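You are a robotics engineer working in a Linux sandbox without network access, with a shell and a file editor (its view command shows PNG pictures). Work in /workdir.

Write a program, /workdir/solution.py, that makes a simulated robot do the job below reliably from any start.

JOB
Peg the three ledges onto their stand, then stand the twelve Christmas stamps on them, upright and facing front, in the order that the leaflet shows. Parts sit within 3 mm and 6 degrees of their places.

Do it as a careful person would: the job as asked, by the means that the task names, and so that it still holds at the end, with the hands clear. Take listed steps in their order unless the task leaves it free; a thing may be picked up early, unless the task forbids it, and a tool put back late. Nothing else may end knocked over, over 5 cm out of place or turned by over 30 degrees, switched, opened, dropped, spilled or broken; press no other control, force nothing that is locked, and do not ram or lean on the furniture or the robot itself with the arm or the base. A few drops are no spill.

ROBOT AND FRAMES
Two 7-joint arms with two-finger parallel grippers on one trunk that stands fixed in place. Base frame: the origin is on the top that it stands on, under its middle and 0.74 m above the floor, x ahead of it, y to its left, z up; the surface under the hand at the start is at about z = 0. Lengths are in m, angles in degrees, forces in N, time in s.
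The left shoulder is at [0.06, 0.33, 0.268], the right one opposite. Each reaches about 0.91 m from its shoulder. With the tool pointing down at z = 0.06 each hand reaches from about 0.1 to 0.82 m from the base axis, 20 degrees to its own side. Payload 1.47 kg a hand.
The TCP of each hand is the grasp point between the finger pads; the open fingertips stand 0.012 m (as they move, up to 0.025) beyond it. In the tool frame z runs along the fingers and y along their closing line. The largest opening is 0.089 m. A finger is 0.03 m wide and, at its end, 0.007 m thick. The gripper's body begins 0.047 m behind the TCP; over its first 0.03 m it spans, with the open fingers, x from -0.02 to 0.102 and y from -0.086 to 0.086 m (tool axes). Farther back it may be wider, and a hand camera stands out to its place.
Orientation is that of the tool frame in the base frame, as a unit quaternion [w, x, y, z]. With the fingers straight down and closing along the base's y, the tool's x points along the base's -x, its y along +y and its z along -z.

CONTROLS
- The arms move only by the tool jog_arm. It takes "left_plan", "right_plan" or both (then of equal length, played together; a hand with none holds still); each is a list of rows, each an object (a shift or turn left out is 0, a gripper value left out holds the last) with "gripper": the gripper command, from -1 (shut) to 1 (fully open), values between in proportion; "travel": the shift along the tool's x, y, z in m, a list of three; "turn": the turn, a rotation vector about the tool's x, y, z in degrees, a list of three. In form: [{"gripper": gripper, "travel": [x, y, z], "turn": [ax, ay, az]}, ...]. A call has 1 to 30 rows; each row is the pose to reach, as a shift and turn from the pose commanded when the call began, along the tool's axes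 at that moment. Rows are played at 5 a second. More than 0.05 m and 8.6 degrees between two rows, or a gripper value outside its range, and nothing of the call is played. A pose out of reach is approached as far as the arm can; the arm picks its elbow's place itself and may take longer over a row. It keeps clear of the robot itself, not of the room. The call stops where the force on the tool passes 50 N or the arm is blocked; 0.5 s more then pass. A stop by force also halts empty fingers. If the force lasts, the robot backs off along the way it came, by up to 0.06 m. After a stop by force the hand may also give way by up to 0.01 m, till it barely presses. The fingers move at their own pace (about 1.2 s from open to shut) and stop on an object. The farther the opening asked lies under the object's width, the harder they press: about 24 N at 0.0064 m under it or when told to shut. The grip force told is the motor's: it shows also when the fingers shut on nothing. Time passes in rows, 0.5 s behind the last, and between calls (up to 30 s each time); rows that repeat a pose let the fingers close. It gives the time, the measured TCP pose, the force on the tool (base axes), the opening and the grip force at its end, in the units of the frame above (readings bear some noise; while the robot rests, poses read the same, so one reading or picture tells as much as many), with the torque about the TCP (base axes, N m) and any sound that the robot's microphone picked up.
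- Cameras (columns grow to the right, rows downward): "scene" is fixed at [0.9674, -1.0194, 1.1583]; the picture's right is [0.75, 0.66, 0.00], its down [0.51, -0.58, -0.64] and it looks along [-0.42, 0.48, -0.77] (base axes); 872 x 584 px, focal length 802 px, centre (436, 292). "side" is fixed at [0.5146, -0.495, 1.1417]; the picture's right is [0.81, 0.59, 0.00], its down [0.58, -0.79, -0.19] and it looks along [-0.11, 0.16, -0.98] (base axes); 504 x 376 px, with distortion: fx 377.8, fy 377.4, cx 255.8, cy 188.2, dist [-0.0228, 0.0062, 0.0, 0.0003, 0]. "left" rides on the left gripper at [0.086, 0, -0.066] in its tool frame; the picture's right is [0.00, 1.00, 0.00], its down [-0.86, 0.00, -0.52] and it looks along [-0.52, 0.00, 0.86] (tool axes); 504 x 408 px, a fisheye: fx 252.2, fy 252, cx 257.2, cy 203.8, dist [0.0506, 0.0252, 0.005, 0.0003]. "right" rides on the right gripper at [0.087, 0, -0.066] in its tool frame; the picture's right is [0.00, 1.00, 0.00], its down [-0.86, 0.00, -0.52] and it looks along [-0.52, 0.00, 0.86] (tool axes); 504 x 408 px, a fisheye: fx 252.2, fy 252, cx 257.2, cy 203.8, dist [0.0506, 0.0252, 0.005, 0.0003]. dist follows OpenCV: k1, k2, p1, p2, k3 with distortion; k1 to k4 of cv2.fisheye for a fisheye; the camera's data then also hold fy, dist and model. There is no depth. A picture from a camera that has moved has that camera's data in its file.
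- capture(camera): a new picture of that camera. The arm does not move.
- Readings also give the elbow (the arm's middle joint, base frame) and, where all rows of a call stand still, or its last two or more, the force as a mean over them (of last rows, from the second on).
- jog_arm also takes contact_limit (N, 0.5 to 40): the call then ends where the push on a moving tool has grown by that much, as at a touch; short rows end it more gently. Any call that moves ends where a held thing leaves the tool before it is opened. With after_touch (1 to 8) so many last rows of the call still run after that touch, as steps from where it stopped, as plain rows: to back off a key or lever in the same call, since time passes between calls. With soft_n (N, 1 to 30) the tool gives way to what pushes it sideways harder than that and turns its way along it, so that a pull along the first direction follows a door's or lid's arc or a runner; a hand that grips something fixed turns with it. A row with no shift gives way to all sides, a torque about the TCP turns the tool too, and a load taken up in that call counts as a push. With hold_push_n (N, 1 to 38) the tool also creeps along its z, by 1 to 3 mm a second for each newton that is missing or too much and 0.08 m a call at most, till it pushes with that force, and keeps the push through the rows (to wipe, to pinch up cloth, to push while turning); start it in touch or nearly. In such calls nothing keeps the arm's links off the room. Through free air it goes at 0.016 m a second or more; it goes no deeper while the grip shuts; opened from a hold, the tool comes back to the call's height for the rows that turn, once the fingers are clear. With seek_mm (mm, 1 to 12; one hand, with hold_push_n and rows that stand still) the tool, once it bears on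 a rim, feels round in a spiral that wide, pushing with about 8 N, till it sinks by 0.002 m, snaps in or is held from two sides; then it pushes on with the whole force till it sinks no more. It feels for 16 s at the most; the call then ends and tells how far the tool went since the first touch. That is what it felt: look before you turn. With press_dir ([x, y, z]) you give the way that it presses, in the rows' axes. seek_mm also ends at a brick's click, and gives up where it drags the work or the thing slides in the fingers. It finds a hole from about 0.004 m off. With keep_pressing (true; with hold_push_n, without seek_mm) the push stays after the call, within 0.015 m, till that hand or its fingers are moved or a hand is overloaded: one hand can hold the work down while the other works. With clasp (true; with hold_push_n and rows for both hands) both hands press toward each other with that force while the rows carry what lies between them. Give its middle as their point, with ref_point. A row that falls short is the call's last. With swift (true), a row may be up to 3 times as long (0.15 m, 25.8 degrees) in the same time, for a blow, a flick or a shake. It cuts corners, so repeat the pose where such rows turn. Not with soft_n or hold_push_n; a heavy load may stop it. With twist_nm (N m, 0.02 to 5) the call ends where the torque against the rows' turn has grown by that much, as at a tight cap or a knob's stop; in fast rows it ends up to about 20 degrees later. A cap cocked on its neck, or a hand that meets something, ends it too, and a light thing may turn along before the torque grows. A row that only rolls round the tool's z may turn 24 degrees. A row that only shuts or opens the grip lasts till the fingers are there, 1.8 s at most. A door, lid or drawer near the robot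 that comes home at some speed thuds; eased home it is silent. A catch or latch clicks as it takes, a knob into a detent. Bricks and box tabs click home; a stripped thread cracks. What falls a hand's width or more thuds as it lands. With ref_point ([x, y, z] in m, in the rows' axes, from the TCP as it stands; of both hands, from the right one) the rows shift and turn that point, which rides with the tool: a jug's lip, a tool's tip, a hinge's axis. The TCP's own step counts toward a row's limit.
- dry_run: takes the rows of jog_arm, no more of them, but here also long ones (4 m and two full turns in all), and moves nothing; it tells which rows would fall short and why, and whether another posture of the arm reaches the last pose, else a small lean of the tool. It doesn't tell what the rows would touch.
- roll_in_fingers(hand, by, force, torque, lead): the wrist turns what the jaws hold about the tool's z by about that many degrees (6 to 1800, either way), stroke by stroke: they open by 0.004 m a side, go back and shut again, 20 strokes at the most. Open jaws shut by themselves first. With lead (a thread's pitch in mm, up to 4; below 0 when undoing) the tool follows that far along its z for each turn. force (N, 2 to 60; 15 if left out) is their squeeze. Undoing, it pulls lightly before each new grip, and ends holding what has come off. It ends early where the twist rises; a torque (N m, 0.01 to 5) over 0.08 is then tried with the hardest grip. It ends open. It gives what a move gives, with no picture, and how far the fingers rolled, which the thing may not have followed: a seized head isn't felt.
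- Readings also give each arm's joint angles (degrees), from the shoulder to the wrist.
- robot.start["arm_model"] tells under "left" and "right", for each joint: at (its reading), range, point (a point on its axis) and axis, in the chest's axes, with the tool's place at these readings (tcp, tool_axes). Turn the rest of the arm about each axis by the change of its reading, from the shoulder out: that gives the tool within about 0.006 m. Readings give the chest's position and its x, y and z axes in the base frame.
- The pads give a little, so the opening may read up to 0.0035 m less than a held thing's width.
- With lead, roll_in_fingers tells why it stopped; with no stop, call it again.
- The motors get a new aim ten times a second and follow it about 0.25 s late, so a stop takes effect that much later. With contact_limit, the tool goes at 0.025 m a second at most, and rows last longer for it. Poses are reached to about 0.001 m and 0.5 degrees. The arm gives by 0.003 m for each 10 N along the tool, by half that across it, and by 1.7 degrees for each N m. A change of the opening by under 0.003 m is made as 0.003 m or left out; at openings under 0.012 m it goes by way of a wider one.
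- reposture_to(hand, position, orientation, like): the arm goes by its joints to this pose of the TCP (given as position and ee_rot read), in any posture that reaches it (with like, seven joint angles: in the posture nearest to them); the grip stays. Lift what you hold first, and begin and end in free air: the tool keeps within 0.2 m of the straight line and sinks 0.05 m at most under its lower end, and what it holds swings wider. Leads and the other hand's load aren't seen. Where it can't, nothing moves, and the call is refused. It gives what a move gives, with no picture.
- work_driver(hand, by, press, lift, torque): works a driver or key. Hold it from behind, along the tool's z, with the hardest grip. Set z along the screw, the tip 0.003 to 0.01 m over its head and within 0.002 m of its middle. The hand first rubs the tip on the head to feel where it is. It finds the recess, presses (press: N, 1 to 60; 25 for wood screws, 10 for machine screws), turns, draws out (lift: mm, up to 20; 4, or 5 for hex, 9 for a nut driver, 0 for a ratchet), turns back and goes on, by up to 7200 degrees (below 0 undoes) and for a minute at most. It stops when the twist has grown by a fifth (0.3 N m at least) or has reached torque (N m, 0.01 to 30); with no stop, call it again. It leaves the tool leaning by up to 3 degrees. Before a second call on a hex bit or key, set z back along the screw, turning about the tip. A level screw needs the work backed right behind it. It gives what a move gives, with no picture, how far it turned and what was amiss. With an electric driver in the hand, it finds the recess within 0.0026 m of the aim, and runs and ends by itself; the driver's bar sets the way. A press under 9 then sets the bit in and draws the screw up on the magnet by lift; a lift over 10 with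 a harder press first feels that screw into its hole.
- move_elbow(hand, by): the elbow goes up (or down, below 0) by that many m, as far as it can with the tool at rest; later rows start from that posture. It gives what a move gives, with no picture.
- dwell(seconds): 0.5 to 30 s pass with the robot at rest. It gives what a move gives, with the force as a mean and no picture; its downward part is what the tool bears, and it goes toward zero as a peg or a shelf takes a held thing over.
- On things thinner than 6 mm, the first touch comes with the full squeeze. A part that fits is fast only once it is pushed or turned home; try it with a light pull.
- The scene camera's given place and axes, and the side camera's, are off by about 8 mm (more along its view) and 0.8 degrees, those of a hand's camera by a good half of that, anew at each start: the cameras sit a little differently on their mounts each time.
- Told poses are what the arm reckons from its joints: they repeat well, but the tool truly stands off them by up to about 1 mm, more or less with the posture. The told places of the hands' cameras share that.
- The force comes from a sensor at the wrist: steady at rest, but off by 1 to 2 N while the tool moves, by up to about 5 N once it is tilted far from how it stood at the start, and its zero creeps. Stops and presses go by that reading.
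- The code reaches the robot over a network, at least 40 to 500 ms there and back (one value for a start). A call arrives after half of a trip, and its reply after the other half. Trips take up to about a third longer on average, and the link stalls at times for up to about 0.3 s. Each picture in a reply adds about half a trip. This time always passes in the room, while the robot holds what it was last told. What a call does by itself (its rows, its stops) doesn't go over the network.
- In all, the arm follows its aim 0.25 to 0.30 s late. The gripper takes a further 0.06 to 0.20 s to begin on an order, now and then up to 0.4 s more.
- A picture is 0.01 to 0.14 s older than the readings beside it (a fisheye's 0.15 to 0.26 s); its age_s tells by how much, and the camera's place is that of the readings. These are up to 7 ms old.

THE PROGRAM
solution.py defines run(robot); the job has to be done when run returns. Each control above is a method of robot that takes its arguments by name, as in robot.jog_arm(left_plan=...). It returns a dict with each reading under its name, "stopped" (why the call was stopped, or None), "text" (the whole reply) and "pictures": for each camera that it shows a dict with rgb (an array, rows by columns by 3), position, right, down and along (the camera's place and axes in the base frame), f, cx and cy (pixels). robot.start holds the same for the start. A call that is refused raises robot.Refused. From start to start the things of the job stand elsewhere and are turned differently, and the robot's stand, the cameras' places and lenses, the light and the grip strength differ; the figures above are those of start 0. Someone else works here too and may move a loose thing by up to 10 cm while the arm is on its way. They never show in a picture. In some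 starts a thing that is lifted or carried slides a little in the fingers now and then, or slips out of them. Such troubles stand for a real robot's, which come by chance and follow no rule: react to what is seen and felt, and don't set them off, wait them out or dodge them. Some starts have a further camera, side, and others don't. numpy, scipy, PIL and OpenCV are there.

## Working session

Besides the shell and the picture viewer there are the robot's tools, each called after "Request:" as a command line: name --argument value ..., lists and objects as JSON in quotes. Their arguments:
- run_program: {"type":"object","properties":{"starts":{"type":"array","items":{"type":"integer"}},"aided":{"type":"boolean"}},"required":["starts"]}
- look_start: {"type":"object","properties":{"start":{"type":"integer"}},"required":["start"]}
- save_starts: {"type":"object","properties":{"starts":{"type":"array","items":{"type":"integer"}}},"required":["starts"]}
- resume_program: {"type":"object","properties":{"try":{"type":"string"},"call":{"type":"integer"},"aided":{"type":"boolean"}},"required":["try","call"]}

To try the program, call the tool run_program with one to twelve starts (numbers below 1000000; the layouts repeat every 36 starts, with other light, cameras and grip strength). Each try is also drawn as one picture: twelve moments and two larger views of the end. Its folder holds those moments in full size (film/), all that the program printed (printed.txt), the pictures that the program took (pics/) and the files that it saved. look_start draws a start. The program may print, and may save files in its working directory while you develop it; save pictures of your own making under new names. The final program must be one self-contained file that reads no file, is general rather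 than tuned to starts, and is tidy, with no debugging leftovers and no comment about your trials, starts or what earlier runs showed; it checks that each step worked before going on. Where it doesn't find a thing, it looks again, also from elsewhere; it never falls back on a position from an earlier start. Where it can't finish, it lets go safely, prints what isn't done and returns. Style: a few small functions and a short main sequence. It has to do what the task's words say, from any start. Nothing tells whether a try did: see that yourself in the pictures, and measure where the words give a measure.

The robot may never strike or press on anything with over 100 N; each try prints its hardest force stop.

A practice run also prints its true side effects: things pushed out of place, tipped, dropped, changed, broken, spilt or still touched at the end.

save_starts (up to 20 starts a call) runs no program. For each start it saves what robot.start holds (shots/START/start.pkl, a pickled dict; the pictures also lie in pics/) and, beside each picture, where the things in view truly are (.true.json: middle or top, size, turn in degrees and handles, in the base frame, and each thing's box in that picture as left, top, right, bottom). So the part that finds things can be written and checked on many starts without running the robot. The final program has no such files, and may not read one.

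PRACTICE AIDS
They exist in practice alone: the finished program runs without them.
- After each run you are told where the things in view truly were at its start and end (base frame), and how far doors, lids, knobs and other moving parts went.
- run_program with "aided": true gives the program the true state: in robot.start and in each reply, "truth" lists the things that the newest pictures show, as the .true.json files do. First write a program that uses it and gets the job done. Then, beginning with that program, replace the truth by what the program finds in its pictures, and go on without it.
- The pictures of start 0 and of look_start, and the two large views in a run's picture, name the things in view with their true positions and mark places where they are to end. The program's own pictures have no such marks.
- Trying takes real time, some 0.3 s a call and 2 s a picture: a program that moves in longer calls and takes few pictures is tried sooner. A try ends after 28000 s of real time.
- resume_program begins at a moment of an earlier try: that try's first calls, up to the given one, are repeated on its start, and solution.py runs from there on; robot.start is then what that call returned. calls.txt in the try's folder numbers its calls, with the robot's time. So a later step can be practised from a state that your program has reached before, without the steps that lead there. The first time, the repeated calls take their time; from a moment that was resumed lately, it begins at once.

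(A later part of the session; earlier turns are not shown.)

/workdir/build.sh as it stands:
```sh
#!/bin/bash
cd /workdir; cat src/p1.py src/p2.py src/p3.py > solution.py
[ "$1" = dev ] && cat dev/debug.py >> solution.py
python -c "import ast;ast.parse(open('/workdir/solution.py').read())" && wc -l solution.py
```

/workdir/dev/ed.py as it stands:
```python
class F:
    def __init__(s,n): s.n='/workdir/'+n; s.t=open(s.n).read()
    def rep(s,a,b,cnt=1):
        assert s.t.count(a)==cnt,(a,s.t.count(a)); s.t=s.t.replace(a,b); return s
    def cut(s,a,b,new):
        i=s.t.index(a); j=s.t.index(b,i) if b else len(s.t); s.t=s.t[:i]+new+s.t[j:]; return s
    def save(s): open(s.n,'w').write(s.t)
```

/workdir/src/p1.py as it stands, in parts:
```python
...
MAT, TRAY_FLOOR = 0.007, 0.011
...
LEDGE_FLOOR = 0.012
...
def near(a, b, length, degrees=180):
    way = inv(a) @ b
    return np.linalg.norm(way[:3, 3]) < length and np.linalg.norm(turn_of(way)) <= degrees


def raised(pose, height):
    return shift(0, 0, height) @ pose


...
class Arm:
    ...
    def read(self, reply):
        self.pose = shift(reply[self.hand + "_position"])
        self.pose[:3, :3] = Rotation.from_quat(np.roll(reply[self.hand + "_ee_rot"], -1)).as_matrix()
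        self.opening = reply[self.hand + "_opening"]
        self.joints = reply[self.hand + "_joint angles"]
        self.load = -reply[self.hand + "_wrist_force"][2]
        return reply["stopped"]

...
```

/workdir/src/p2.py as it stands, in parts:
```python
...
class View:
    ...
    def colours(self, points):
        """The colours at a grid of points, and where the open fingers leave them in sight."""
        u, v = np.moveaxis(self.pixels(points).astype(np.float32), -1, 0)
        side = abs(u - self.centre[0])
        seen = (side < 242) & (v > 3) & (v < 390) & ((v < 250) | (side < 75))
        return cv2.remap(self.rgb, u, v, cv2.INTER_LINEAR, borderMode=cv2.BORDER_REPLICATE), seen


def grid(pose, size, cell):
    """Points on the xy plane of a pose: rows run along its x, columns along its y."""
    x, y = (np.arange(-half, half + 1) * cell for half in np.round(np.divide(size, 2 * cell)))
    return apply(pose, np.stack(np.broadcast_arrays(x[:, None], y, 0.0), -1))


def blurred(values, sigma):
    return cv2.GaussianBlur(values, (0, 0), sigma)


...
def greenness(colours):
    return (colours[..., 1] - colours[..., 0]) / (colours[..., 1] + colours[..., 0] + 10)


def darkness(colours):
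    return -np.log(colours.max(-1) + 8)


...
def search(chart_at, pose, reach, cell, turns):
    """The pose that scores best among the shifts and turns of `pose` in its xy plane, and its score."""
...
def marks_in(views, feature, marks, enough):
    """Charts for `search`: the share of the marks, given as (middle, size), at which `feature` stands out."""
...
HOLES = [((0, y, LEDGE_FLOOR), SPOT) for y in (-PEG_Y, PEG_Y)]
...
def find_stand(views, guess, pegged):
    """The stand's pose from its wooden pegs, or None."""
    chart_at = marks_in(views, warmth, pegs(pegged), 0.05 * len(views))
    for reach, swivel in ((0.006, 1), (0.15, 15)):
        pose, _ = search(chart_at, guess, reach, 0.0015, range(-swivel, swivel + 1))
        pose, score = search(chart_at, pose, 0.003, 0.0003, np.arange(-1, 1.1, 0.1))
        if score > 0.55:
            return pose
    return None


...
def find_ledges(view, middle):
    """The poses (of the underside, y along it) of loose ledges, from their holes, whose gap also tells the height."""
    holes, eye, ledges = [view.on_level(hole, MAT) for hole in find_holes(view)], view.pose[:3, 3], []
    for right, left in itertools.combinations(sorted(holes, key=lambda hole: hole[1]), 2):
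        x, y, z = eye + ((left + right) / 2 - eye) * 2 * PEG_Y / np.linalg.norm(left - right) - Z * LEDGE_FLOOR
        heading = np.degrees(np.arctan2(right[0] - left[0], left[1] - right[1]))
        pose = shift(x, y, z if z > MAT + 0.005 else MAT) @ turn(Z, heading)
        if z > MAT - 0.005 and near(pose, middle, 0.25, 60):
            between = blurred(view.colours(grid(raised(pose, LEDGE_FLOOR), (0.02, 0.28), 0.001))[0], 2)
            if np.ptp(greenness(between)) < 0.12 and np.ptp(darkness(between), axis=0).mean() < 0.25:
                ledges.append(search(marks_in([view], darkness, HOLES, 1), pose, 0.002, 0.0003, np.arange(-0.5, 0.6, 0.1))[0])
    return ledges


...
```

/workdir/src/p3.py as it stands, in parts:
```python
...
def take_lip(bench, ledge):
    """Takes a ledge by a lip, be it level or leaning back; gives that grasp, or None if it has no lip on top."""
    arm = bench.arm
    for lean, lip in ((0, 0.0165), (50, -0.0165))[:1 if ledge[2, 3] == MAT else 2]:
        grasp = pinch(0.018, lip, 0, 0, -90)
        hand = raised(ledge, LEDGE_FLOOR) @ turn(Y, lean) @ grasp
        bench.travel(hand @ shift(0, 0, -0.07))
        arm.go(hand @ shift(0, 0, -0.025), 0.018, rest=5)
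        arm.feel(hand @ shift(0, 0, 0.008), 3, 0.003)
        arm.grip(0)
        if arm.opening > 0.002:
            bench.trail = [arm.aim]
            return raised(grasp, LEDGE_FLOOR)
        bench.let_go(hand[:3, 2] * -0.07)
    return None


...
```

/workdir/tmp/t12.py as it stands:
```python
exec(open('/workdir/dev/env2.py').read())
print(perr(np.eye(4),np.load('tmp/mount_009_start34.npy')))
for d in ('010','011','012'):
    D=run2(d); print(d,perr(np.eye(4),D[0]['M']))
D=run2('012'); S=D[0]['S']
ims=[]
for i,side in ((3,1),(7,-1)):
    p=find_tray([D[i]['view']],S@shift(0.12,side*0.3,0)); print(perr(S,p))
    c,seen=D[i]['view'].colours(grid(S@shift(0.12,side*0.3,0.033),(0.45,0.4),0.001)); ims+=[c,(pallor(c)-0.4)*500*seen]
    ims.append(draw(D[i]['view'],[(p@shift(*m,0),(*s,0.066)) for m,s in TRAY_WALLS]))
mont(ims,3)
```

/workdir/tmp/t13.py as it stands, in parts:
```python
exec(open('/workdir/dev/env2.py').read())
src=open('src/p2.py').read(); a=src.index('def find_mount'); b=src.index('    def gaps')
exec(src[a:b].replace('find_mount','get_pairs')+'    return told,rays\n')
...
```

Request:
run_program --starts '[1,7,10,15]' --aided true

```text
start 1: the program ran to its end; ended at 181 s after 75 calls; force stops 0; side effects: none; picture: runs/024_start1/film.png
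truly, at the start (base frame, m): ledge stand middle [0.277, -0.315, 0.07], turned 90.0 degrees; stamp ledge middle [0.538, -0.319, 0.015], turned 90.0 degrees; stamp ledge middle [0.472, -0.315, 0.015], turned 90.0 degrees; stamp ledge middle [0.406, -0.311, 0.015], turned 90.0 degrees; sled stamp middle [0.313, -0.577, 0.023], turned 84.0 degrees; robin stamp middle [0.487, 0.033, 0.023], turned 91.0 degrees; drum stamp middle [0.4, -0.577, 0.023], turned 91.0 degrees; bow stamp middle [0.487, -0.663, 0.023], turned 96.0 degrees; cocoa stamp middle [0.4, -0.663, 0.023], turned 91.0 degrees; wool hat stamp middle [0.313, 0.033, 0.023], turned 92.0 degrees; pudding stamp middle [0.487, -0.577, 0.023], turned 96.0 degrees; skate stamp middle [0.487, -0.053, 0.023], turned 95.0 degrees; snowman stamp middle [0.4, 0.033, 0.023], turned 84.0 degrees; candy cane stamp middle [0.4, -0.053, 0.023], turned 96.0 degrees; cottage stamp middle [0.313, -0.663, 0.023], turned 91.0 degrees; lantern stamp middle [0.313, -0.053, 0.023], turned 90.0 degrees
truly, at the end (base frame, m): ledge stand middle [0.277, -0.315, 0.07], turned 90.0 degrees; stamp ledge middle [0.538, -0.319, 0.015], turned 90.0 degrees; stamp ledge middle [0.472, -0.315, 0.015], turned 90.0 degrees; stamp ledge middle [0.406, -0.311, 0.015], turned 90.0 degrees; sled stamp middle [0.313, -0.577, 0.023], turned 84.0 degrees; robin stamp middle [0.487, 0.033, 0.023], turned 91.0 degrees; drum stamp middle [0.4, -0.577, 0.023], turned 91.0 degrees; bow stamp middle [0.487, -0.663, 0.023], turned 96.0 degrees; cocoa stamp middle [0.4, -0.663, 0.023], turned 91.0 degrees; wool hat stamp middle [0.313, 0.033, 0.023], turned 92.0 degrees; pudding stamp middle [0.487, -0.577, 0.023], turned 96.0 degrees; skate stamp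 middle [0.487, -0.053, 0.023], turned 95.0 degrees; snowman stamp middle [0.4, 0.033, 0.023], turned 84.0 degrees; candy cane stamp middle [0.4, -0.053, 0.023], turned 96.0 degrees; cottage stamp middle [0.313, -0.663, 0.023], turned 91.0 degrees; lantern stamp middle [0.313, -0.053, 0.023], turned 90.0 degrees
[pic 14] peg_ledge 2: the ledge has moved
[pic 17] peg_ledge 2: the fingers did not get the right hold
[pic 17] the hand has no clear way
[pic 17] FAILED [(129, 4, 15, 90, 0)]
[pic 17] END cpu 48.857501499

start 7: the program ran to its end; ended at 263 s after 136 calls; force stops 0; side effects: none; picture: runs/024_start7/film.png
truly, at the start (base frame, m): ledge stand middle [0.281, -0.297, 0.07], turned 90.0 degrees; stamp ledge middle [0.542, -0.299, 0.015], turned 90.0 degrees; stamp ledge middle [0.476, -0.295, 0.015], turned 90.0 degrees; stamp ledge middle [0.41, -0.292, 0.015], turned 90.0 degrees; sled stamp middle [0.319, -0.559, 0.023], turned 85.0 degrees; robin stamp middle [0.488, 0.053, 0.023], turned 91.0 degrees; drum stamp middle [0.406, -0.558, 0.023], turned 91.0 degrees; bow stamp middle [0.494, -0.643, 0.023], turned 97.0 degrees; cocoa stamp middle [0.407, -0.644, 0.023], turned 92.0 degrees; wool hat stamp middle [0.314, 0.051, 0.023], turned 93.0 degrees; pudding stamp middle [0.493, -0.557, 0.023], turned 96.0 degrees; skate stamp middle [0.489, -0.033, 0.023], turned 95.0 degrees; snowman stamp middle [0.401, 0.052, 0.023], turned 84.0 degrees; candy cane stamp middle [0.402, -0.034, 0.023], turned 96.0 degrees; cottage stamp middle [0.32, -0.645, 0.023], turned 92.0 degrees; lantern stamp middle [0.315, -0.035, 0.023], turned 91.0 degrees
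truly, at the end (base frame, m): ledge stand middle [0.281, -0.297, 0.07], turned 90.0 degrees; stamp ledge middle [0.33, -0.297, 0.05], turned 91.0 degrees; stamp ledge middle [0.283, -0.297, 0.08], turned 90.0 degrees; stamp ledge middle [0.337, -0.297, 0.035], turned 91.0 degrees; sled stamp middle [0.319, -0.559, 0.023], turned 85.0 degrees; robin stamp middle [0.488, 0.053, 0.023], turned 91.0 degrees; drum stamp middle [0.406, -0.558, 0.023], turned 91.0 degrees; bow stamp middle [0.494, -0.643, 0.023], turned 97.0 degrees; cocoa stamp middle [0.407, -0.644, 0.023], turned 92.0 degrees; wool hat stamp middle [0.314, 0.051, 0.023], turned 93.0 degrees; pudding stamp middle [0.493, -0.557, 0.023], turned 96.0 degrees; skate stamp middle [0.489, -0.033, 0.023], turned 95.0 degrees; snowman stamp middle [0.401, 0.052, 0.023], turned 84.0 degrees; candy cane stamp middle [0.402, -0.034, 0.023], turned 96.0 degrees; cottage stamp middle [0.32, -0.645, 0.023], turned 92.0 degrees; lantern stamp middle [0.315, -0.035, 0.023], turned 91.0 degrees
[pic 28] peg_ledge 0: INJ 43 [(48, -1, 50, 91, 0)]
[pic 37] the stand's pegs were not found
[pic 37] FAILED [(44, -2, 50, 91, 0), (-3, -1, 80, 90, 0), (51, -2, 35, 91, 0)]
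[pic 37] END cpu 54.820827722000004

start 10: the program ran to its end; ended at 556 s after 282 calls; force stops 0; side effects: none; picture: runs/024_start10/film.png
truly, at the start (base frame, m): ledge stand middle [0.277, -0.315, 0.07], turned 90.0 degrees; stamp ledge middle [0.538, -0.319, 0.015], turned 90.0 degrees; stamp ledge middle [0.472, -0.315, 0.015], turned 90.0 degrees; stamp ledge middle [0.406, -0.311, 0.015], turned 90.0 degrees; sled stamp middle [0.313, -0.577, 0.023], turned 84.0 degrees; robin stamp middle [0.487, 0.033, 0.023], turned 91.0 degrees; drum stamp middle [0.4, -0.577, 0.023], turned 91.0 degrees; bow stamp middle [0.487, -0.663, 0.023], turned 96.0 degrees; cocoa stamp middle [0.4, -0.663, 0.023], turned 91.0 degrees; wool hat stamp middle [0.313, 0.033, 0.023], turned 92.0 degrees; pudding stamp middle [0.487, -0.577, 0.023], turned 96.0 degrees; skate stamp middle [0.487, -0.053, 0.023], turned 95.0 degrees; snowman stamp middle [0.4, 0.033, 0.023], turned 84.0 degrees; candy cane stamp middle [0.4, -0.053, 0.023], turned 96.0 degrees; cottage stamp middle [0.313, -0.663, 0.023], turned 91.0 degrees; lantern stamp middle [0.313, -0.053, 0.023], turned 90.0 degrees
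truly, at the end (base frame, m): ledge stand middle [0.277, -0.315, 0.07], turned 90.0 degrees; stamp ledge middle [0.224, -0.315, 0.125], turned 90.0 degrees; stamp ledge middle [0.277, -0.315, 0.08], turned 90.0 degrees; stamp ledge middle [0.332, -0.315, 0.035], turned 90.0 degrees; sled stamp middle [0.313, -0.577, 0.023], turned 84.0 degrees; robin stamp middle [0.487, 0.033, 0.023], turned 91.0 degrees; drum stamp middle [0.4, -0.577, 0.023], turned 91.0 degrees; bow stamp middle [0.487, -0.663, 0.023], turned 96.0 degrees; cocoa stamp middle [0.4, -0.663, 0.023], turned 91.0 degrees; wool hat stamp middle [0.313, 0.033, 0.023], turned 92.0 degrees; pudding stamp middle [0.487, -0.577, 0.023], turned 96.0 degrees; skate stamp middle [0.487, -0.053, 0.023], turned 95.0 degrees; snowman stamp middle [0.4, 0.033, 0.023], turned 84.0 degrees; candy cane stamp middle [0.4, -0.053, 0.023], turned 96.0 degrees; cottage stamp middle [0.313, -0.663, 0.023], turned 91.0 degrees; lantern stamp middle [0.313, -0.053, 0.023], turned 90.0 degrees
[pic 17] peg_ledge 2: INJ 75 [(91, 0, 25, 90, 46)]
[pic 20] peg_ledge 2: the fingers did not get the right hold
[pic 34] peg_ledge 1: INJ 53 [(56, 0, 50, 90, 0)]
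[pic 48] peg_ledge 0: INJ 25 [(118, -1, 15, 89, 0)]
[pic 57] END cpu 53.899761926000004

start 15: the program ran to its end; ended at 541 s after 285 calls; force stops 0; side effects: none; picture: runs/024_start15/film.png
truly, at the start (base frame, m): ledge stand middle [0.287, -0.337, 0.07], turned 90.0 degrees; stamp ledge middle [0.548, -0.341, 0.015], turned 90.0 degrees; stamp ledge middle [0.482, -0.337, 0.015], turned 90.0 degrees; stamp ledge middle [0.416, -0.333, 0.015], turned 90.0 degrees; sled stamp middle [0.322, -0.599, 0.023], turned 84.0 degrees; robin stamp middle [0.497, 0.011, 0.023], turned 91.0 degrees; drum stamp middle [0.409, -0.599, 0.023], turned 91.0 degrees; bow stamp middle [0.496, -0.685, 0.023], turned 96.0 degrees; cocoa stamp middle [0.409, -0.685, 0.023], turned 91.0 degrees; wool hat stamp middle [0.323, 0.011, 0.023], turned 92.0 degrees; pudding stamp middle [0.496, -0.599, 0.023], turned 96.0 degrees; skate stamp middle [0.497, -0.075, 0.023], turned 94.0 degrees; snowman stamp middle [0.41, 0.011, 0.023], turned 84.0 degrees; candy cane stamp middle [0.41, -0.075, 0.023], turned 96.0 degrees; cottage stamp middle [0.322, -0.685, 0.023], turned 91.0 degrees; lantern stamp middle [0.323, -0.075, 0.023], turned 90.0 degrees
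truly, at the end (base frame, m): ledge stand middle [0.287, -0.337, 0.07], turned 90.0 degrees; stamp ledge middle [0.3, -0.337, 0.095], turned 90.0 degrees; stamp ledge middle [0.288, -0.336, 0.08], turned 90.0 degrees; stamp ledge middle [0.342, -0.336, 0.035], turned 90.0 degrees; sled stamp middle [0.322, -0.599, 0.023], turned 84.0 degrees; robin stamp middle [0.497, 0.011, 0.023], turned 91.0 degrees; drum stamp middle [0.409, -0.599, 0.023], turned 91.0 degrees; bow stamp middle [0.496, -0.685, 0.023], turned 96.0 degrees; cocoa stamp middle [0.409, -0.685, 0.023], turned 91.0 degrees; wool hat stamp middle [0.323, 0.011, 0.023], turned 92.0 degrees; pudding stamp middle [0.496, -0.599, 0.023], turned 96.0 degrees; skate stamp middle [0.497, -0.075, 0.023], turned 94.0 degrees; snowman stamp middle [0.41, 0.011, 0.023], turned 84.0 degrees; candy cane stamp middle [0.41, -0.075, 0.023], turned 96.0 degrees; cottage stamp middle [0.322, -0.685, 0.023], turned 91.0 degrees; lantern stamp middle [0.323, -0.075, 0.023], turned 90.0 degrees
[pic 17] peg_ledge 2: INJ 91 [(94, 1, 24, 90, 40)]
[pic 20] peg_ledge 2: the fingers did not get the right hold
[pic 33] peg_ledge 1: INJ 58 [(59, 0, 50, 90, 0)]
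[pic 47] peg_ledge 0: INJ 12 [(12, 0, 95, 90, 0)]
[pic 63] the stand's pegs were not found
[pic 63] FAILED [(15, 2, 95, 90, 0)]
[pic 63] END cpu 66.400708353
```

```bash
cd /workdir && python dev/t12.py 021_start3 023_start7 024_start1 | cut -c1-170 | head -20; grep -v "^    search find_tray\|seek" runs/024_start1/dbg.txt | sed -n '/pic 011/,$p' | cut -c1-190 | head -70
```

```text
023_start7 19   ok[96, 1, 23][4, 1, -1]
023_start7 22   ok[95, 1, 24][4, 1, -1]
024_start1 11   FALSE[115, 3, 240] FALSE[125, 16, 238] FALSE[133, 22, 238] FALSE[60, -55, 212] FALSE[107, 42, 235] FALSE[-28, 7, 171]
024_start1 12   FALSE[-27, 5, 171]
024_start1 16   FALSE[59, -55, 211] FALSE[-28, 5, 170]
024_start10 19   ok[95, 0, 24][3, 0, -1]
024_start10 22   ok[107, 0, 22][5, 0, -3]
024_start10 36   MISS[55, -1, 50] t0
024_start10 37   ok[54, 0, 49][0, 1, -1]
024_start15 19   ok[96, -1, 22][1, -2, -2]
024_start15 22   ok[107, -1, 22][5, -1, -3]
024_start15 35   MISS[58, 1, 50] t0
024_start15 36   ok[57, -2, 48][-1, -2, -2]
  [pic 011 call 37] survey/note_ledges/look
    search find_ledges [-2.12 -2.08 -0.5 ] score 0.00
    search find_ledges [-2.12 -2.08 -0.5 ] score 0.00
    search find_ledges [-2.12 -2.08 -0.5 ] score 0.00
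    search find_ledges [-2.12 -2.08 -0.5 ] score 0.00
    search find_ledges [-2.12 -2.08 -0.5 ] score 0.00
    search find_ledges [-2.12 -2.08 -0.5 ] score 0.00
    search find_ledges [-0.3 -0.  -0. ] score 0.72
    search find_ledges [0. 0. 0.] score 0.72
    search find_ledges [ 0.3  0.  -0. ] score 0.65
  (38 t=97 repo peg_ledge/choose_ledge/note_ledges/look/travel/swing) [ 474.7 -314.2  200.1] F[-0.1, -0.1, 0.2] o=0.0887 q[  4  -8  -1 131   0  58   3]  
  (39 t=99 jog_ peg_ledge/choose_ledge/note_ledges/look/go) [ 474.7 -314.2  200.1] F[0.0, 0.0, 0.3] o=0.0887 q[  4  -8  -1 131   0  58   3]  
  [pic 012 call 40] peg_ledge/choose_ledge/note_ledges/look
    search find_ledges [-2.12 -2.08 -0.5 ] score 0.00
    search find_ledges [ 0.  0. -0.] score 0.73
    search find_ledges [ 0.   0.  -0.1] score 0.71
    search find_ledges [-0.3  0.  -0. ] score 0.66
  (41 t=103 repo peg_ledge/pick_ledge/travel/swing) [ 249.8 -304.   293.2] F[0.3, 0.4, 0.2] o=0.0887 q[ 41 -40   3 144 -26 105 135]  
  (42 t=106 jog_ peg_ledge/pick_ledge/go) [ 249.7 -304.3  218. ] F[0.2, 0.3, 0.1] o=0.0500 q[ 41 -38   2 155 -26  93 140]  
  [pic 013 call 43] peg_ledge/pick_ledge/look
    search shows [2.8 5.6 0. ] score 0.06
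peg_ledge 2: the ledge has moved
  (44 t=108 jog_ back_off/go) [ 249.8 -304.3  218.1] F[0.1, 0.2, 0.0] o=0.0500 q[ 41 -38   2 155 -26  93 140]  
  (45 t=110 jog_ back_off/let_go/grip/go) [ 249.7 -304.3  218. ] F[0.2, 0.3, 0.1] o=0.0600 q[ 41 -38   2 155 -26  93 140]  
  (46 t=112 jog_ back_off/let_go/go) [ 249.5 -304.5  278.1] F[0.1, 0.4, 0.0] o=0.0600 q[ 41 -40   3 147 -26 103 136]  
  (47 t=116 repo ledge_is_on/measure_stand/look/travel/swing) [ 474.5 -314.4  220.3] F[-0.2, -0.1, 0.1] o=0.0600 q[  3 -10  -1 129   0  61   3]  
  (48 t=119 repo ledge_is_on/measure_stand/look/travel/swing) [ 336.9 -225.2  179.9] F[-0.2, -0.3, 0.2] o=0.0600 q[   6  -35   -1  159   29   57 -102]  
  (49 t=121 jog_ ledge_is_on/measure_stand/look/go) [ 336.9 -225.2  179.9] F[-0.2, -0.4, 0.1] o=0.0887 q[   6  -34   -1  159   29   57 -102]  
  [pic 014 call 50] ledge_is_on/measure_stand/look
  (51 t=125 repo ledge_is_on/measure_stand/look/travel/swing) [ 474.2 -314.5  219.9] F[-0.1, -0.1, 0.4] o=0.0887 q[  1 -10   1 129   0  61   3]  
  (52 t=128 repo ledge_is_on/measure_stand/look/travel/swing) [ 326.8 -395.4  180.5] F[0.2, 0.3, 0.2] o=0.0887 q[  7 -36   2 160 -32  64 114]  
  (53 t=130 jog_ ledge_is_on/measure_stand/look/go) [ 327.  -395.3  180.5] F[0.2, 0.2, 0.3] o=0.0887 q[  7 -35   2 159 -32  64 114]  
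  [pic 015 call 54] ledge_is_on/measure_stand/look
    search find_stand [0. 0. 0.] score 0.72
    search find_stand [-0.3 -0.3  0. ] score 0.77
    STAND err [-0.49 -0.5  -0.  ]
    tip 142.20517 155.33203
  (55 t=134 repo peg_ledge/choose_ledge/note_ledges/look/travel/swing) [ 474.4 -314.3  199.8] F[-0.1, -0.1, 0.3] o=0.0887 q[  4  -9  -2 131   0  57   3]  
  (56 t=135 jog_ peg_ledge/choose_ledge/note_ledges/look/go) [ 474.1 -314.4  199.8] F[0.0, -0.1, 0.4] o=0.0887 q[  4  -9  -2 131   0  57   3]  
  [pic 016 call 57] peg_ledge/choose_ledge/note_ledges/look
    search find_ledges [-2.12 -2.08 -0.5 ] score 0.00
    search find_ledges [-2.12 -2.08 -0.5 ] score 0.00
    search find_ledges [-0.  0. -0.] score 0.70
    search find_ledges [0. 0. 0.] score 0.72
    search find_ledges [ 0.3 -0.   0. ] score 0.66
  (58 t=139 repo peg_ledge/choose_ledge/lay_out/take_lip/travel/swing) [ 350.6 -377.2  309.6] F[0.0, 0.0, 0.4] o=0.0887 q[ -9 -37   0 136   0  81 103]  
  (59 t=141 jog_ peg_ledge/choose_ledge/lay_out/take_lip/go) [ 350.7 -376.9  265. ] F[-0.1, -0.1, 0.3] o=0.0185 q[ -9 -36   0 143   0  74 103]  
  (60 t=145 jog_ peg_ledge/choose_ledge/lay_out/take_lip/feel/go) [ 351.1 -377.   232.5] F[-0.1, -0.1, 0.3] o=0.0185 q[ -9 -36   0 148   0  68 103]  
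  (61 t=147 jog_ peg_ledge/choose_ledge/lay_out/take_lip/grip/go) [ 351.1 -377.   232.3] F[-0.1, -0.1, 0.6] o=0.0000 q[ -9 -36   0 148   0  68 103]  
  (62 t=149 jog_ peg_ledge/choose_ledge/lay_out/take_lip/let_go/grip/go) [ 351.1 -377.   232.3] F[-0.1, -0.2, 0.5] o=0.0100 q[ -9 -36   0 148   0  68 103]  
  (63 t=151 jog_ peg_ledge/choose_ledge/lay_out/take_lip/let_go/go) [ 350.6 -377.2  302. ] F[0.0, -0.1, 0.3] o=0.0100 q[-10 -36   0 137   0  80 103]  
  (64 t=153 repo peg_ledge/choose_ledge/lay_out/take_lip/travel/swing) [ 392.8 -393.7  289.2] F[0.7, 0.0, -0.2] o=0.0100 q[-12  15  -4  93   6 122  97]  
  (65 t=156 jog_ peg_ledge/choose_ledge/lay_out/take_lip/go) [ 361.2 -381.2  260.5] F[0.7, -0.1, -0.1] o=0.0180 q[-12   9  -4 106   7 115  97]  
  (66 t=159 jog_ peg_ledge/choose_ledge/lay_out/take_lip/feel/go) [ 337.5 -371.8  238.5] F[0.6, -0.1, 0.0] o=0.0180 q[-11   5  -4 114   7 110  97]  
  (67 t=161 jog_ peg_ledge/choose_ledge/lay_out/take_lip/grip/go) [ 337.5 -371.8  238.5] F[0.6, -0.2, -0.1] o=0.0000 q[-11   5  -4 114   7 110  97]  
  (68 t=163 jog_ peg_ledge/choose_ledge/lay_out/take_lip/let_go/grip/go) [ 337.6 -371.7  238.5] F[0.6, -0.1, -0.1] o=0.0100 q[-11   5  -3 114   6 110  97]  
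  (69 t=166 jog_ peg_ledge/choose_ledge/lay_out/take_lip/let_go/go) [ 387.5 -391.6  283.9] F[0.6, 0.0, -0.2] o=0.0100 q[-12  14  -4  95   6 120  97]  
  (70 t=169 jog_ peg_ledge/choose_ledge/lay_out/turn_over/go) [ 335.6 -370.8  257.6] F[0.1, -0.2, 0.2] o=0.0420 q[-12 -40   3 146   2  74 102]  
  (71 t=172 jog_ peg_ledge/choose_ledge/lay_out/turn_over/take/feel/go) [ 335.9 -371.   233.1] F[0.2, -0.2, 0.3] o=0.0420 q[-12 -40   4 150   2  69 102]  
  (72 t=174 jog_ peg_ledge/choose_ledge/lay_out/turn_over/take/grip/go) [ 335.9 -371.   233.1] F[0.1, -0.2, 0.3] o=0.0000 q[-12 -40   4 150   2  69 102]  
peg_ledge 2: the fingers did not get the right hold
  (73 t=176 jog_ back_off/go) [ 335.9 -371.   233.1] F[0.0, -0.2, 0.3] o=0.0000 q[-12 -40   4 150   2  69 102]  
  (74 t=178 jog_ back_off/let_go/grip/go) [ 335.9 -370.9  233.1] F[0.1, -0.1, 0.3] o=0.0100 q[-12 -40   4 150   2  69 102]  
  (75 t=181 jog_ back_off/let_go/go) [ 335.1 -370.7  293.3] F[0.0, -0.1, 0.3] o=0.0100 q[-13 -40   3 141   2  80 102]  
the hand has no clear way
FAILED [(129, 4, 15, 90, 0)]
END cpu 48.857501499
```

```bash
cd /workdir && sed -n '/INJ 43/,$p' runs/024_start7/dbg.txt | grep "search\|STAND" | head -14; echo; sed -n '/INJ 12/,$p' runs/024_start15/dbg.txt | grep "search\|STAND\|take_lip\|lay_out\|tip" | cut -c1-150 | head -34; echo; sed -n '/INJ 91/,/INJ 58/p' runs/024_start15/dbg.txt | grep "take_lip\|turn_over" | cut -c1-150 | head -30
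```

```text
    search find_stand [ 0.  0. -0.] score 0.51
    search find_stand [-0.  -0.3 -0.5] score 0.55
    search find_stand [ 0.  0. -0.] score 0.51
    search find_stand [-0.  -0.3 -0.5] score 0.55
    search find_stand [ 3.   1.5 -0. ] score 0.59
    search find_stand [-0.61 -1.2  -0.4 ] score 0.61
    STAND err [3.64 0.78 0.1 ]
    search find_stand [-1.5  0.  -0. ] score 0.48
    search find_stand [-0.3 -0.6 -0. ] score 0.52
    search find_stand [-1.5  0.  -0. ] score 0.48
    search find_stand [-0.3 -0.6 -0. ] score 0.52
    search find_stand [ 0.  0. -0.] score 0.62
    search find_stand [ 0.6 -0.9 -0.2] score 0.64
    STAND err [ 4.24 -0.12 -0.1 ]

    search find_stand [1.5 0.  0. ] score 0.42
    search find_stand [-0.6  0.  -0.3] score 0.47
    search find_stand [1.5 0.  0. ] score 0.42
    search find_stand [-0.6  0.  -0.3] score 0.47
    search find_stand [-1.5  0.   0. ] score 0.44
    search find_stand [ 0.6 -0.6 -0.2] score 0.49
    search find_stand [10.72 -3.94  3.  ] score 0.48
    search find_stand [ 0.3  0.3 -0.3] score 0.52
    search find_stand [1.5 0.  0. ] score 0.45
    search find_stand [ 0.6  1.2 -0.1] score 0.48
    search find_stand [  -6.46 -112.4    -1.  ] score 0.49
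    search find_stand [-0.9 -0.3  0.3] score 0.51
    search find_stand [-1.53  1.47  1.  ] score 0.51
    search find_stand [-0.6 -0.6 -0.3] score 0.55
    STAND err [-1.52  0.76  0.9 ]
    search find_stand [ 2.97 -1.55 -1.  ] score 0.44
    search find_stand [-0.   0.9  0.1] score 0.49
    search find_stand [ 2.97 -1.55 -1.  ] score 0.44
    search find_stand [-0.   0.9  0.1] score 0.49
    search find_stand [-0.03 -1.5  -1.  ] score 0.49
    search find_stand [0.9 0.9 0.2] score 0.54
    search find_stand [-0.03 -1.5  -1.  ] score 0.49
    search find_stand [0.9 0.9 0.2] score 0.54
    search find_stand [ 2.97 -1.55 -1.  ] score 0.47
    search find_stand [0.6 0.6 0. ] score 0.49
    search find_stand [ -10.5 -109.5   -0. ] score 0.49
    search find_stand [ 2.69 -0.64 -0.8 ] score 0.51
    search find_stand [ 2.97 -1.55 -1.  ] score 0.51
    search find_stand [-0.6  0.3  0.1] score 0.56
    STAND err [ 0.87 -0.44 -0.  ]
    search find_stand [1.5 0.  0. ] score 0.44
    search find_stand [-0.3  0.6 -0.1] score 0.48
    search find_stand [1.5 0.  0. ] score 0.44
    search find_stand [-0.3  0.6 -0.1] score 0.48

  (69 t=141 repo peg_ledge/choose_ledge/lay_out/take_lip/travel/swing) [ 398.6 -337.8  121.3] F[0.5, 0.0, 0.3] o=0.0888 q[ -2 -16   1 152   0  43  89]
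  (70 t=143 jog_ peg_ledge/choose_ledge/lay_out/take_lip/go) [ 398.  -337.8   76.1] F[-0.1, 0.2, 0.3] o=0.0176 q[ -2  -8   1 155   0  34  89]  
  (71 t=146 jog_ peg_ledge/choose_ledge/lay_out/take_lip/feel/go) [ 400.  -337.6   51.2] F[0.5, 0.1, 0.5] o=0.0176 q[ -2  -4   1 155   0  28  90] TOUC
  (72 t=148 jog_ peg_ledge/choose_ledge/lay_out/take_lip/feel/go) [ 399.3 -337.5   51.2] F[0.1, 0.6, 0.6] o=0.0176 q[ -2  -4   1 156   0  28  90] TOUC
  (73 t=149 jog_ peg_ledge/choose_ledge/lay_out/take_lip/feel/go) [ 399.5 -338.    50.6] F[1.2, 0.2, 0.7] o=0.0171 q[ -2  -4   1 156  -1  28  90] TOUC
  (74 t=150 jog_ peg_ledge/choose_ledge/lay_out/take_lip/feel/go) [ 399.7 -338.    50.8] F[1.2, 0.6, 1.0] o=0.0171 q[ -2  -3   1 156   0  28  90] TOUC
  (75 t=152 jog_ peg_ledge/choose_ledge/lay_out/take_lip/grip/go) [ 399.  -337.7   50.6] F[-0.1, 0.4, 0.1] o=0.0000 q[ -2  -4   1 156   0  28  90]  
  (76 t=154 jog_ peg_ledge/choose_ledge/lay_out/take_lip/let_go/grip/go) [ 399.  -337.7   50.5] F[0.0, 0.6, 0.4] o=0.0101 q[ -2  -4   1 156   0  28  9
  (77 t=156 jog_ peg_ledge/choose_ledge/lay_out/take_lip/let_go/go) [ 398.6 -337.9  120.5] F[-0.1, 0.3, 0.1] o=0.0101 q[ -2 -16   1 152   0  43  88]  
  (78 t=158 repo peg_ledge/choose_ledge/lay_out/take_lip/travel/swing) [ 443.9 -337.8   99.5] F[-1.0, 1.0, 1.0] o=0.0101 q[ -2  36   1  94  -1 100  90
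  (79 t=160 jog_ peg_ledge/choose_ledge/lay_out/take_lip/go) [ 410.  -337.3   70.9] F[-0.8, 0.7, 1.4] o=0.0179 q[ -2  32   1 105  -1  92  90]  
  (80 t=163 jog_ peg_ledge/choose_ledge/lay_out/take_lip/feel/go) [ 392.1 -337.8   56. ] F[-0.6, 0.6, 1.8] o=0.0179 q[ -1  31   1 110  -1  89  90] TOU
  (81 t=165 jog_ peg_ledge/choose_ledge/lay_out/take_lip/feel/go) [ 392.2 -337.8   55.8] F[-0.8, 1.0, 2.0] o=0.0176 q[ -1  31   0 110  -1  89  90] TOU
  (82 t=166 jog_ peg_ledge/choose_ledge/lay_out/take_lip/grip/go) [ 392.3 -337.8   55.8] F[-0.8, 1.0, 1.3] o=0.0000 q[ -1  31   0 110  -1  89  90]  
  (83 t=168 jog_ peg_ledge/choose_ledge/lay_out/take_lip/let_go/grip/go) [ 392.3 -337.8   55.8] F[-1.1, 0.8, 0.9] o=0.0101 q[ -1  31   0 110  -1  89  
  (84 t=171 jog_ peg_ledge/choose_ledge/lay_out/take_lip/let_go/go) [ 445.9 -338.1  101.1] F[-1.1, 1.0, 0.7] o=0.0101 q[ -1  35   0  94  -1 100  90]  
  (85 t=174 jog_ peg_ledge/choose_ledge/lay_out/turn_over/go) [ 382.1 -338.    69.8] F[-0.1, 0.2, 0.1] o=0.0420 q[ -1 -10   0 158   0  32  89]  
  (86 t=176 jog_ peg_ledge/choose_ledge/lay_out/turn_over/take/feel/go) [ 382.3 -338.    44.7] F[-0.1, 0.4, 0.5] o=0.0420 q[ -1  -5   0 159   0  26  8
  (87 t=179 jog_ peg_ledge/choose_ledge/lay_out/turn_over/take/grip/go) [ 384.5 -338.    47. ] F[2.3, 0.1, 4.5] o=0.0148 q[ -1  -6   0 159   0  26  89
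  (100 t=206 repo peg_ledge/choose_ledge/lay_out/take_lip/travel/swing) [ 410.6 -337.4  121.6] F[0.0, 0.3, 0.1] o=0.0888 q[ -2 -13   1 150   0  43  88
  (101 t=208 jog_ peg_ledge/choose_ledge/lay_out/take_lip/go) [ 410.6 -337.5   76.4] F[-0.2, 0.3, 0.2] o=0.0176 q[ -3  -6   2 152   0  34  88]  
  (102 t=211 jog_ peg_ledge/choose_ledge/lay_out/take_lip/feel/go) [ 411.1 -337.8   61.3] F[0.6, -0.1, 1.6] o=0.0176 q[ -3  -3   2 153   0  31  89] TO
  (103 t=212 jog_ peg_ledge/choose_ledge/lay_out/take_lip/feel/go) [ 411.4 -337.8   61.2] F[1.0, -0.6, 2.0] o=0.0176 q[ -3  -3   2 153   0  31  89] TO
  (104 t=214 jog_ peg_ledge/choose_ledge/lay_out/take_lip/grip/go) [ 410.2 -337.8   60.6] F[-0.1, 0.5, 0.3] o=0.0000 q[ -3  -4   2 153   0  31  89]  
  (105 t=216 jog_ peg_ledge/choose_ledge/lay_out/take_lip/let_go/grip/go) [ 410.2 -337.8   60.5] F[-0.1, 0.1, 0.3] o=0.0101 q[ -3  -4   2 153   0  31 
  (106 t=218 jog_ peg_ledge/choose_ledge/lay_out/take_lip/let_go/go) [ 410.2 -337.6  130.9] F[-0.4, 0.4, 0.3] o=0.0101 q[ -3 -14   2 149   0  45  89] 
  (107 t=220 repo peg_ledge/choose_ledge/lay_out/take_lip/travel/swing) [ 455.8 -337.7   99.7] F[-1.4, 0.8, 1.1] o=0.0101 q[  0  37  -1  91   0 101  8
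  (108 t=222 jog_ peg_ledge/choose_ledge/lay_out/take_lip/go) [ 421.6 -337.2   70.8] F[-1.1, 0.6, 0.8] o=0.0179 q[  0  34  -1 102   0  94  89]  
  (109 t=226 jog_ peg_ledge/choose_ledge/lay_out/take_lip/feel/go) [ 398.5 -337.9   51.8] F[-1.2, 1.0, 2.2] o=0.0179 q[  0  33  -1 108   0  89  89] TO
  (110 t=227 jog_ peg_ledge/choose_ledge/lay_out/take_lip/feel/go) [ 398.1 -337.9   51.7] F[-1.5, 0.8, 2.6] o=0.0185 q[  0  33  -2 108   0  89  89] TO
```

```bash
cd /workdir && python - <<'E'
exec(open('/workdir/dev/ed.py').read())
f=F('src/p2.py')
f.rep('''    for reach, swivel in ((0.006, 1), (0.15, 15)):''','''    for reach, swivel, least in ((0.006, 1, 0.6), (0.15, 15, 0.6), (0.006, 1, 0.38)):''').rep("        if score > 0.55:\n","        if score > least:\n")
f.rep('''"""The stand's pose from its wooden pegs, or None."""''','''"""The stand's pose from its wooden pegs, or None. Close to the guess, some of them may be hidden."""''')
f.cut("        if z > MAT - 0.005 and near(","    return ledges","""        if MAT - 0.005 < z < 0.15 and near(pose, middle, 0.25, 60):
            pose, score = search(marks_in([view], darkness, HOLES, 1), pose, 0.002, 0.0003, np.arange(-0.5, 0.6, 0.1))
            between = blurred(view.colours(grid(raised(pose, LEDGE_FLOOR), (0.02, 0.28), 0.001))[0], 2)
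            if score > 0.2 and np.ptp(greenness(between)) < 0.12 and np.ptp(darkness(between), axis=0).mean() < 0.25:
                ledges.append(pose)
""")
f.save()
F('src/p3.py').rep("(50, -0.0165)","(35, -0.0165)").save()
E
python dev/t12.py 016 018 019 020 02[1-4] > tmp/t12.txt; grep FALSE tmp/t12.txt | cut -c1-150 | head; grep -c MISS tmp/t12.txt; grep "^02[34].*ok" tmp/t12.txt | cut -c1-80
```

```text
020_start2 24   FALSE[128, 5, 14] MISS[141, 5, 15] t0
30
023_start1 25   ok[57, 1, 50][0, 0, 0]
023_start1 42 FRONT  ok[-16, 0, 102][4, -1, -3]
023_start1 48 FRONT  ok[-15, -1, 101][5, -2, -4]
023_start12 38 FRONT  ok[18, -1, 94][0, -1, -1]
023_start15 31   ok[44, -2, 58][5, -2, 0]
023_start15 33 FRONT  ok[43, -1, 57][3, -1, -1]
023_start15 37   ok[44, -2, 58][5, -3, 0]
023_start15 39 FRONT  ok[42, -2, 57][3, -2, -1]
023_start7 19   ok[96, 1, 23][4, 1, -1]
023_start7 22   ok[95, 1, 24][4, 1, -1]
024_start10 19   ok[95, 0, 24][3, 0, -1]
024_start10 22   ok[107, 0, 22][5, 0, -3]
024_start10 37   ok[54, 0, 49][0, 1, -1]
024_start15 19   ok[96, -1, 22][1, -2, -2]
024_start15 22   ok[107, -1, 22][5, -1, -3]
024_start15 36   ok[57, -2, 48][-1, -2, -2]
```

```bash
cd /workdir && ./build.sh dev; cat dev/x_drop2.py >> solution.py
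```

```text
1138 solution.py
```

Request:
run_program --starts '[1,6,13,15]' --aided true

```text
start 1: the program ran to its end; ended at 434 s after 201 calls; force stops 0; side effects: none; picture: runs/025_start1/film.png
truly, at the start (base frame, m): ledge stand middle [0.277, -0.315, 0.07], turned 90.0 degrees; stamp ledge middle [0.538, -0.319, 0.015], turned 90.0 degrees; stamp ledge middle [0.472, -0.315, 0.015], turned 90.0 degrees; stamp ledge middle [0.406, -0.311, 0.015], turned 90.0 degrees; sled stamp middle [0.313, -0.577, 0.023], turned 84.0 degrees; robin stamp middle [0.487, 0.033, 0.023], turned 91.0 degrees; drum stamp middle [0.4, -0.577, 0.023], turned 91.0 degrees; bow stamp middle [0.487, -0.663, 0.023], turned 96.0 degrees; cocoa stamp middle [0.4, -0.663, 0.023], turned 91.0 degrees; wool hat stamp middle [0.313, 0.033, 0.023], turned 92.0 degrees; pudding stamp middle [0.487, -0.577, 0.023], turned 96.0 degrees; skate stamp middle [0.487, -0.053, 0.023], turned 95.0 degrees; snowman stamp middle [0.4, 0.033, 0.023], turned 84.0 degrees; candy cane stamp middle [0.4, -0.053, 0.023], turned 96.0 degrees; cottage stamp middle [0.313, -0.663, 0.023], turned 91.0 degrees; lantern stamp middle [0.313, -0.053, 0.023], turned 90.0 degrees
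truly, at the end (base frame, m): ledge stand middle [0.277, -0.315, 0.07], turned 90.0 degrees; stamp ledge middle [0.224, -0.315, 0.125], turned 90.0 degrees; stamp ledge middle [0.278, -0.315, 0.08], turned 90.0 degrees; stamp ledge middle [0.332, -0.315, 0.035], turned 90.0 degrees; sled stamp middle [0.313, -0.577, 0.023], turned 84.0 degrees; robin stamp middle [0.487, 0.033, 0.023], turned 91.0 degrees; drum stamp middle [0.4, -0.577, 0.023], turned 91.0 degrees; bow stamp middle [0.487, -0.663, 0.023], turned 96.0 degrees; cocoa stamp middle [0.4, -0.663, 0.023], turned 91.0 degrees; wool hat stamp middle [0.313, 0.033, 0.023], turned 92.0 degrees; pudding stamp middle [0.487, -0.577, 0.023], turned 96.0 degrees; skate stamp middle [0.487, -0.053, 0.023], turned 95.0 degrees; snowman stamp middle [0.4, 0.033, 0.023], turned 84.0 degrees; candy cane stamp middle [0.4, -0.053, 0.023], turned 96.0 degrees; cottage stamp middle [0.313, -0.663, 0.023], turned 91.0 degrees; lantern stamp middle [0.313, -0.053, 0.023], turned 90.0 degrees
[pic 23] peg_ledge 1: INJ 16 [(44, 1, 50, 90, 0)]
[pic 37] peg_ledge 0: INJ 32 [(116, -2, 15, 89, 0)]
[pic 46] END cpu 54.682130906

start 6: the program ran to its end; ended at 362 s after 178 calls; force stops 0; side effects: none; picture: runs/025_start6/film.png
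truly, at the start (base frame, m): ledge stand middle [0.331, -0.27, 0.07], turned 90.0 degrees; stamp ledge middle [0.592, -0.274, 0.015], turned 90.0 degrees; stamp ledge middle [0.526, -0.27, 0.015], turned 90.0 degrees; stamp ledge middle [0.459, -0.266, 0.015], turned 90.0 degrees; sled stamp middle [0.367, -0.532, 0.023], turned 85.0 degrees; robin stamp middle [0.539, 0.078, 0.023], turned 91.0 degrees; drum stamp middle [0.454, -0.532, 0.023], turned 91.0 degrees; bow stamp middle [0.542, -0.618, 0.023], turned 96.0 degrees; cocoa stamp middle [0.455, -0.618, 0.023], turned 91.0 degrees; wool hat stamp middle [0.365, 0.078, 0.023], turned 92.0 degrees; pudding stamp middle [0.541, -0.532, 0.023], turned 96.0 degrees; skate stamp middle [0.54, -0.008, 0.023], turned 95.0 degrees; snowman stamp middle [0.452, 0.078, 0.023], turned 84.0 degrees; candy cane stamp middle [0.453, -0.008, 0.023], turned 96.0 degrees; cottage stamp middle [0.368, -0.618, 0.023], turned 92.0 degrees; lantern stamp middle [0.366, -0.008, 0.023], turned 90.0 degrees
truly, at the end (base frame, m): ledge stand middle [0.33, -0.27, 0.07], turned 90.0 degrees; stamp ledge middle [0.278, -0.27, 0.125], turned 90.0 degrees; stamp ledge middle [0.331, -0.27, 0.08], turned 90.0 degrees; stamp ledge middle [0.386, -0.27, 0.035], turned 90.0 degrees; sled stamp middle [0.367, -0.532, 0.023], turned 85.0 degrees; robin stamp middle [0.539, 0.078, 0.023], turned 91.0 degrees; drum stamp middle [0.454, -0.532, 0.023], turned 91.0 degrees; bow stamp middle [0.542, -0.618, 0.023], turned 96.0 degrees; cocoa stamp middle [0.455, -0.618, 0.023], turned 91.0 degrees; wool hat stamp middle [0.365, 0.078, 0.023], turned 92.0 degrees; pudding stamp middle [0.541, -0.532, 0.023], turned 96.0 degrees; skate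 stamp middle [0.54, -0.008, 0.023], turned 95.0 degrees; snowman stamp middle [0.452, 0.078, 0.023], turned 84.0 degrees; candy cane stamp middle [0.453, -0.008, 0.023], turned 96.0 degrees; cottage stamp middle [0.368, -0.618, 0.023], turned 92.0 degrees; lantern stamp middle [0.366, -0.008, 0.023], turned 90.0 degrees
[pic 29] peg_ledge 0: INJ -40 [(-13, 0, 103, 90, 54)]
[pic 41] END cpu 49.411366119

start 13: the program crashed; ended at 241 s after 117 calls; force stops 0; side effects: display ledge1 is still touched; picture: runs/025_start13/film.png
truly, at the start (base frame, m): ledge stand middle [0.331, -0.287, 0.07], turned 90.0 degrees; stamp ledge middle [0.592, -0.291, 0.015], turned 90.0 degrees; stamp ledge middle [0.526, -0.287, 0.015], turned 90.0 degrees; stamp ledge middle [0.46, -0.283, 0.015], turned 90.0 degrees; sled stamp middle [0.368, -0.549, 0.023], turned 85.0 degrees; robin stamp middle [0.54, 0.061, 0.023], turned 91.0 degrees; drum stamp middle [0.455, -0.549, 0.023], turned 91.0 degrees; bow stamp middle [0.542, -0.635, 0.023], turned 96.0 degrees; cocoa stamp middle [0.455, -0.635, 0.023], turned 91.0 degrees; wool hat stamp middle [0.366, 0.061, 0.023], turned 92.0 degrees; pudding stamp middle [0.542, -0.549, 0.023], turned 96.0 degrees; skate stamp middle [0.54, -0.025, 0.023], turned 95.0 degrees; snowman stamp middle [0.453, 0.061, 0.023], turned 84.0 degrees; candy cane stamp middle [0.453, -0.025, 0.023], turned 96.0 degrees; cottage stamp middle [0.368, -0.635, 0.023], turned 92.0 degrees; lantern stamp middle [0.366, -0.025, 0.023], turned 90.0 degrees
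truly, at the end (base frame, m): ledge stand middle [0.331, -0.287, 0.07], turned 90.0 degrees; stamp ledge middle [0.592, -0.291, 0.015], turned 90.0 degrees; stamp ledge middle [0.47, -0.282, 0.187], turned 92.0 degrees; stamp ledge middle [0.386, -0.287, 0.035], turned 90.0 degrees; sled stamp middle [0.368, -0.549, 0.023], turned 85.0 degrees; robin stamp middle [0.54, 0.061, 0.023], turned 91.0 degrees; drum stamp middle [0.455, -0.549, 0.023], turned 91.0 degrees; bow stamp middle [0.542, -0.635, 0.023], turned 96.0 degrees; cocoa stamp middle [0.455, -0.635, 0.023], turned 91.0 degrees; wool hat stamp middle [0.366, 0.061, 0.023], turned 92.0 degrees; pudding stamp middle [0.542, -0.549, 0.023], turned 96.0 degrees; skate stamp middle [0.54, -0.025, 0.023], turned 95.0 degrees; snowman stamp middle [0.453, 0.061, 0.023], turned 84.0 degrees; candy cane stamp middle [0.453, -0.025, 0.023], turned 96.0 degrees; cottage stamp middle [0.368, -0.635, 0.023], turned 92.0 degrees; lantern stamp middle [0.366, -0.025, 0.023], turned 90.0 degrees
[pic 22] peg_ledge 1: INJ 89 [(116, 0, 15, 91, 180)]
Traceback (most recent call last):
  File "solution.py", line 1138, in run
    t0 = _time.process_time(); _run0(_Proxy(robot)); print('END cpu', _time.process_time() - t0)
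                               ~~~~~^^^^^^^^^^^^^^^
  File "solution.py", line 1162, in _run0
    try: ok = persist(bench, peg_ledge, ledge_is_on, row, 3)
              ~~~~~~~^^^^^^^^^^^^^^^^^^^^^^^^^^^^^^^^^^^^^^^
  File "solution.py", line 1028, in persist
    step(bench, thing)
    ~~~~^^^^^^^^^^^^^^
  File "solution.py", line 868, in peg_ledge
    pick_ledge(bench, *choose_ledge(bench, row + 1))
                       ~~~~~~~~~~~~^^^^^^^^^^^^^^^^
  File "solution.py", line 845, in choose_ledge
    lay_out(bench, (astray or ledges)[0])
    ~~~~~~~^^^^^^^^^^^^^^^^^^^^^^^^^^^^^^
  File "solution.py", line 829, in lay_out
    return turn_over(bench, ledge, slot)
  File "solution.py", line 818, in turn_over
    left.swing(*parked)
    ~~~~~~~~~~^^^^^^^^^
  File "solution.py", line 163, in swing
    orientation=quaternion.tolist(), like=joints.tolist()))
                                          ^^^^^^^^^^^^^
AttributeError: 'list' object has no attribute 'tolist'

start 15: the program ran to its end; ended at 374 s after 194 calls; force stops 0; side effects: none; picture: runs/025_start15/film.png
truly, at the start (base frame, m): ledge stand middle [0.287, -0.337, 0.07], turned 90.0 degrees; stamp ledge middle [0.548, -0.341, 0.015], turned 90.0 degrees; stamp ledge middle [0.482, -0.337, 0.015], turned 90.0 degrees; stamp ledge middle [0.416, -0.333, 0.015], turned 90.0 degrees; sled stamp middle [0.322, -0.599, 0.023], turned 84.0 degrees; robin stamp middle [0.497, 0.011, 0.023], turned 91.0 degrees; drum stamp middle [0.409, -0.599, 0.023], turned 91.0 degrees; bow stamp middle [0.496, -0.685, 0.023], turned 96.0 degrees; cocoa stamp middle [0.409, -0.685, 0.023], turned 91.0 degrees; wool hat stamp middle [0.323, 0.011, 0.023], turned 92.0 degrees; pudding stamp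 middle [0.496, -0.599, 0.023], turned 96.0 degrees; skate stamp middle [0.497, -0.075, 0.023], turned 94.0 degrees; snowman stamp middle [0.41, 0.011, 0.023], turned 84.0 degrees; candy cane stamp middle [0.41, -0.075, 0.023], turned 96.0 degrees; cottage stamp middle [0.322, -0.685, 0.023], turned 91.0 degrees; lantern stamp middle [0.323, -0.075, 0.023], turned 90.0 degrees
truly, at the end (base frame, m): ledge stand middle [0.287, -0.337, 0.07], turned 90.0 degrees; stamp ledge middle [0.233, -0.336, 0.125], turned 90.0 degrees; stamp ledge middle [0.287, -0.336, 0.08], turned 90.0 degrees; stamp ledge middle [0.342, -0.336, 0.035], turned 90.0 degrees; sled stamp middle [0.322, -0.599, 0.023], turned 84.0 degrees; robin stamp middle [0.497, 0.011, 0.023], turned 91.0 degrees; drum stamp middle [0.409, -0.599, 0.023], turned 91.0 degrees; bow stamp middle [0.496, -0.685, 0.023], turned 96.0 degrees; cocoa stamp middle [0.409, -0.685, 0.023], turned 91.0 degrees; wool hat stamp middle [0.323, 0.011, 0.023], turned 92.0 degrees; pudding stamp middle [0.496, -0.599, 0.023], turned 96.0 degrees; skate stamp middle [0.497, -0.075, 0.023], turned 94.0 degrees; snowman stamp middle [0.41, 0.011, 0.023], turned 84.0 degrees; candy cane stamp middle [0.41, -0.075, 0.023], turned 96.0 degrees; cottage stamp middle [0.322, -0.685, 0.023], turned 91.0 degrees; lantern stamp middle [0.323, -0.075, 0.023], turned 90.0 degrees
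[pic 29] peg_ledge 0: INJ -5 [(-4, 1, 95, 90, 0)]
[pic 35] peg_ledge 0: stopped in row 6 (right hand): the held thing left the tool; the commanded pose is now the measured one
[pic 44] END cpu 55.354896118
```

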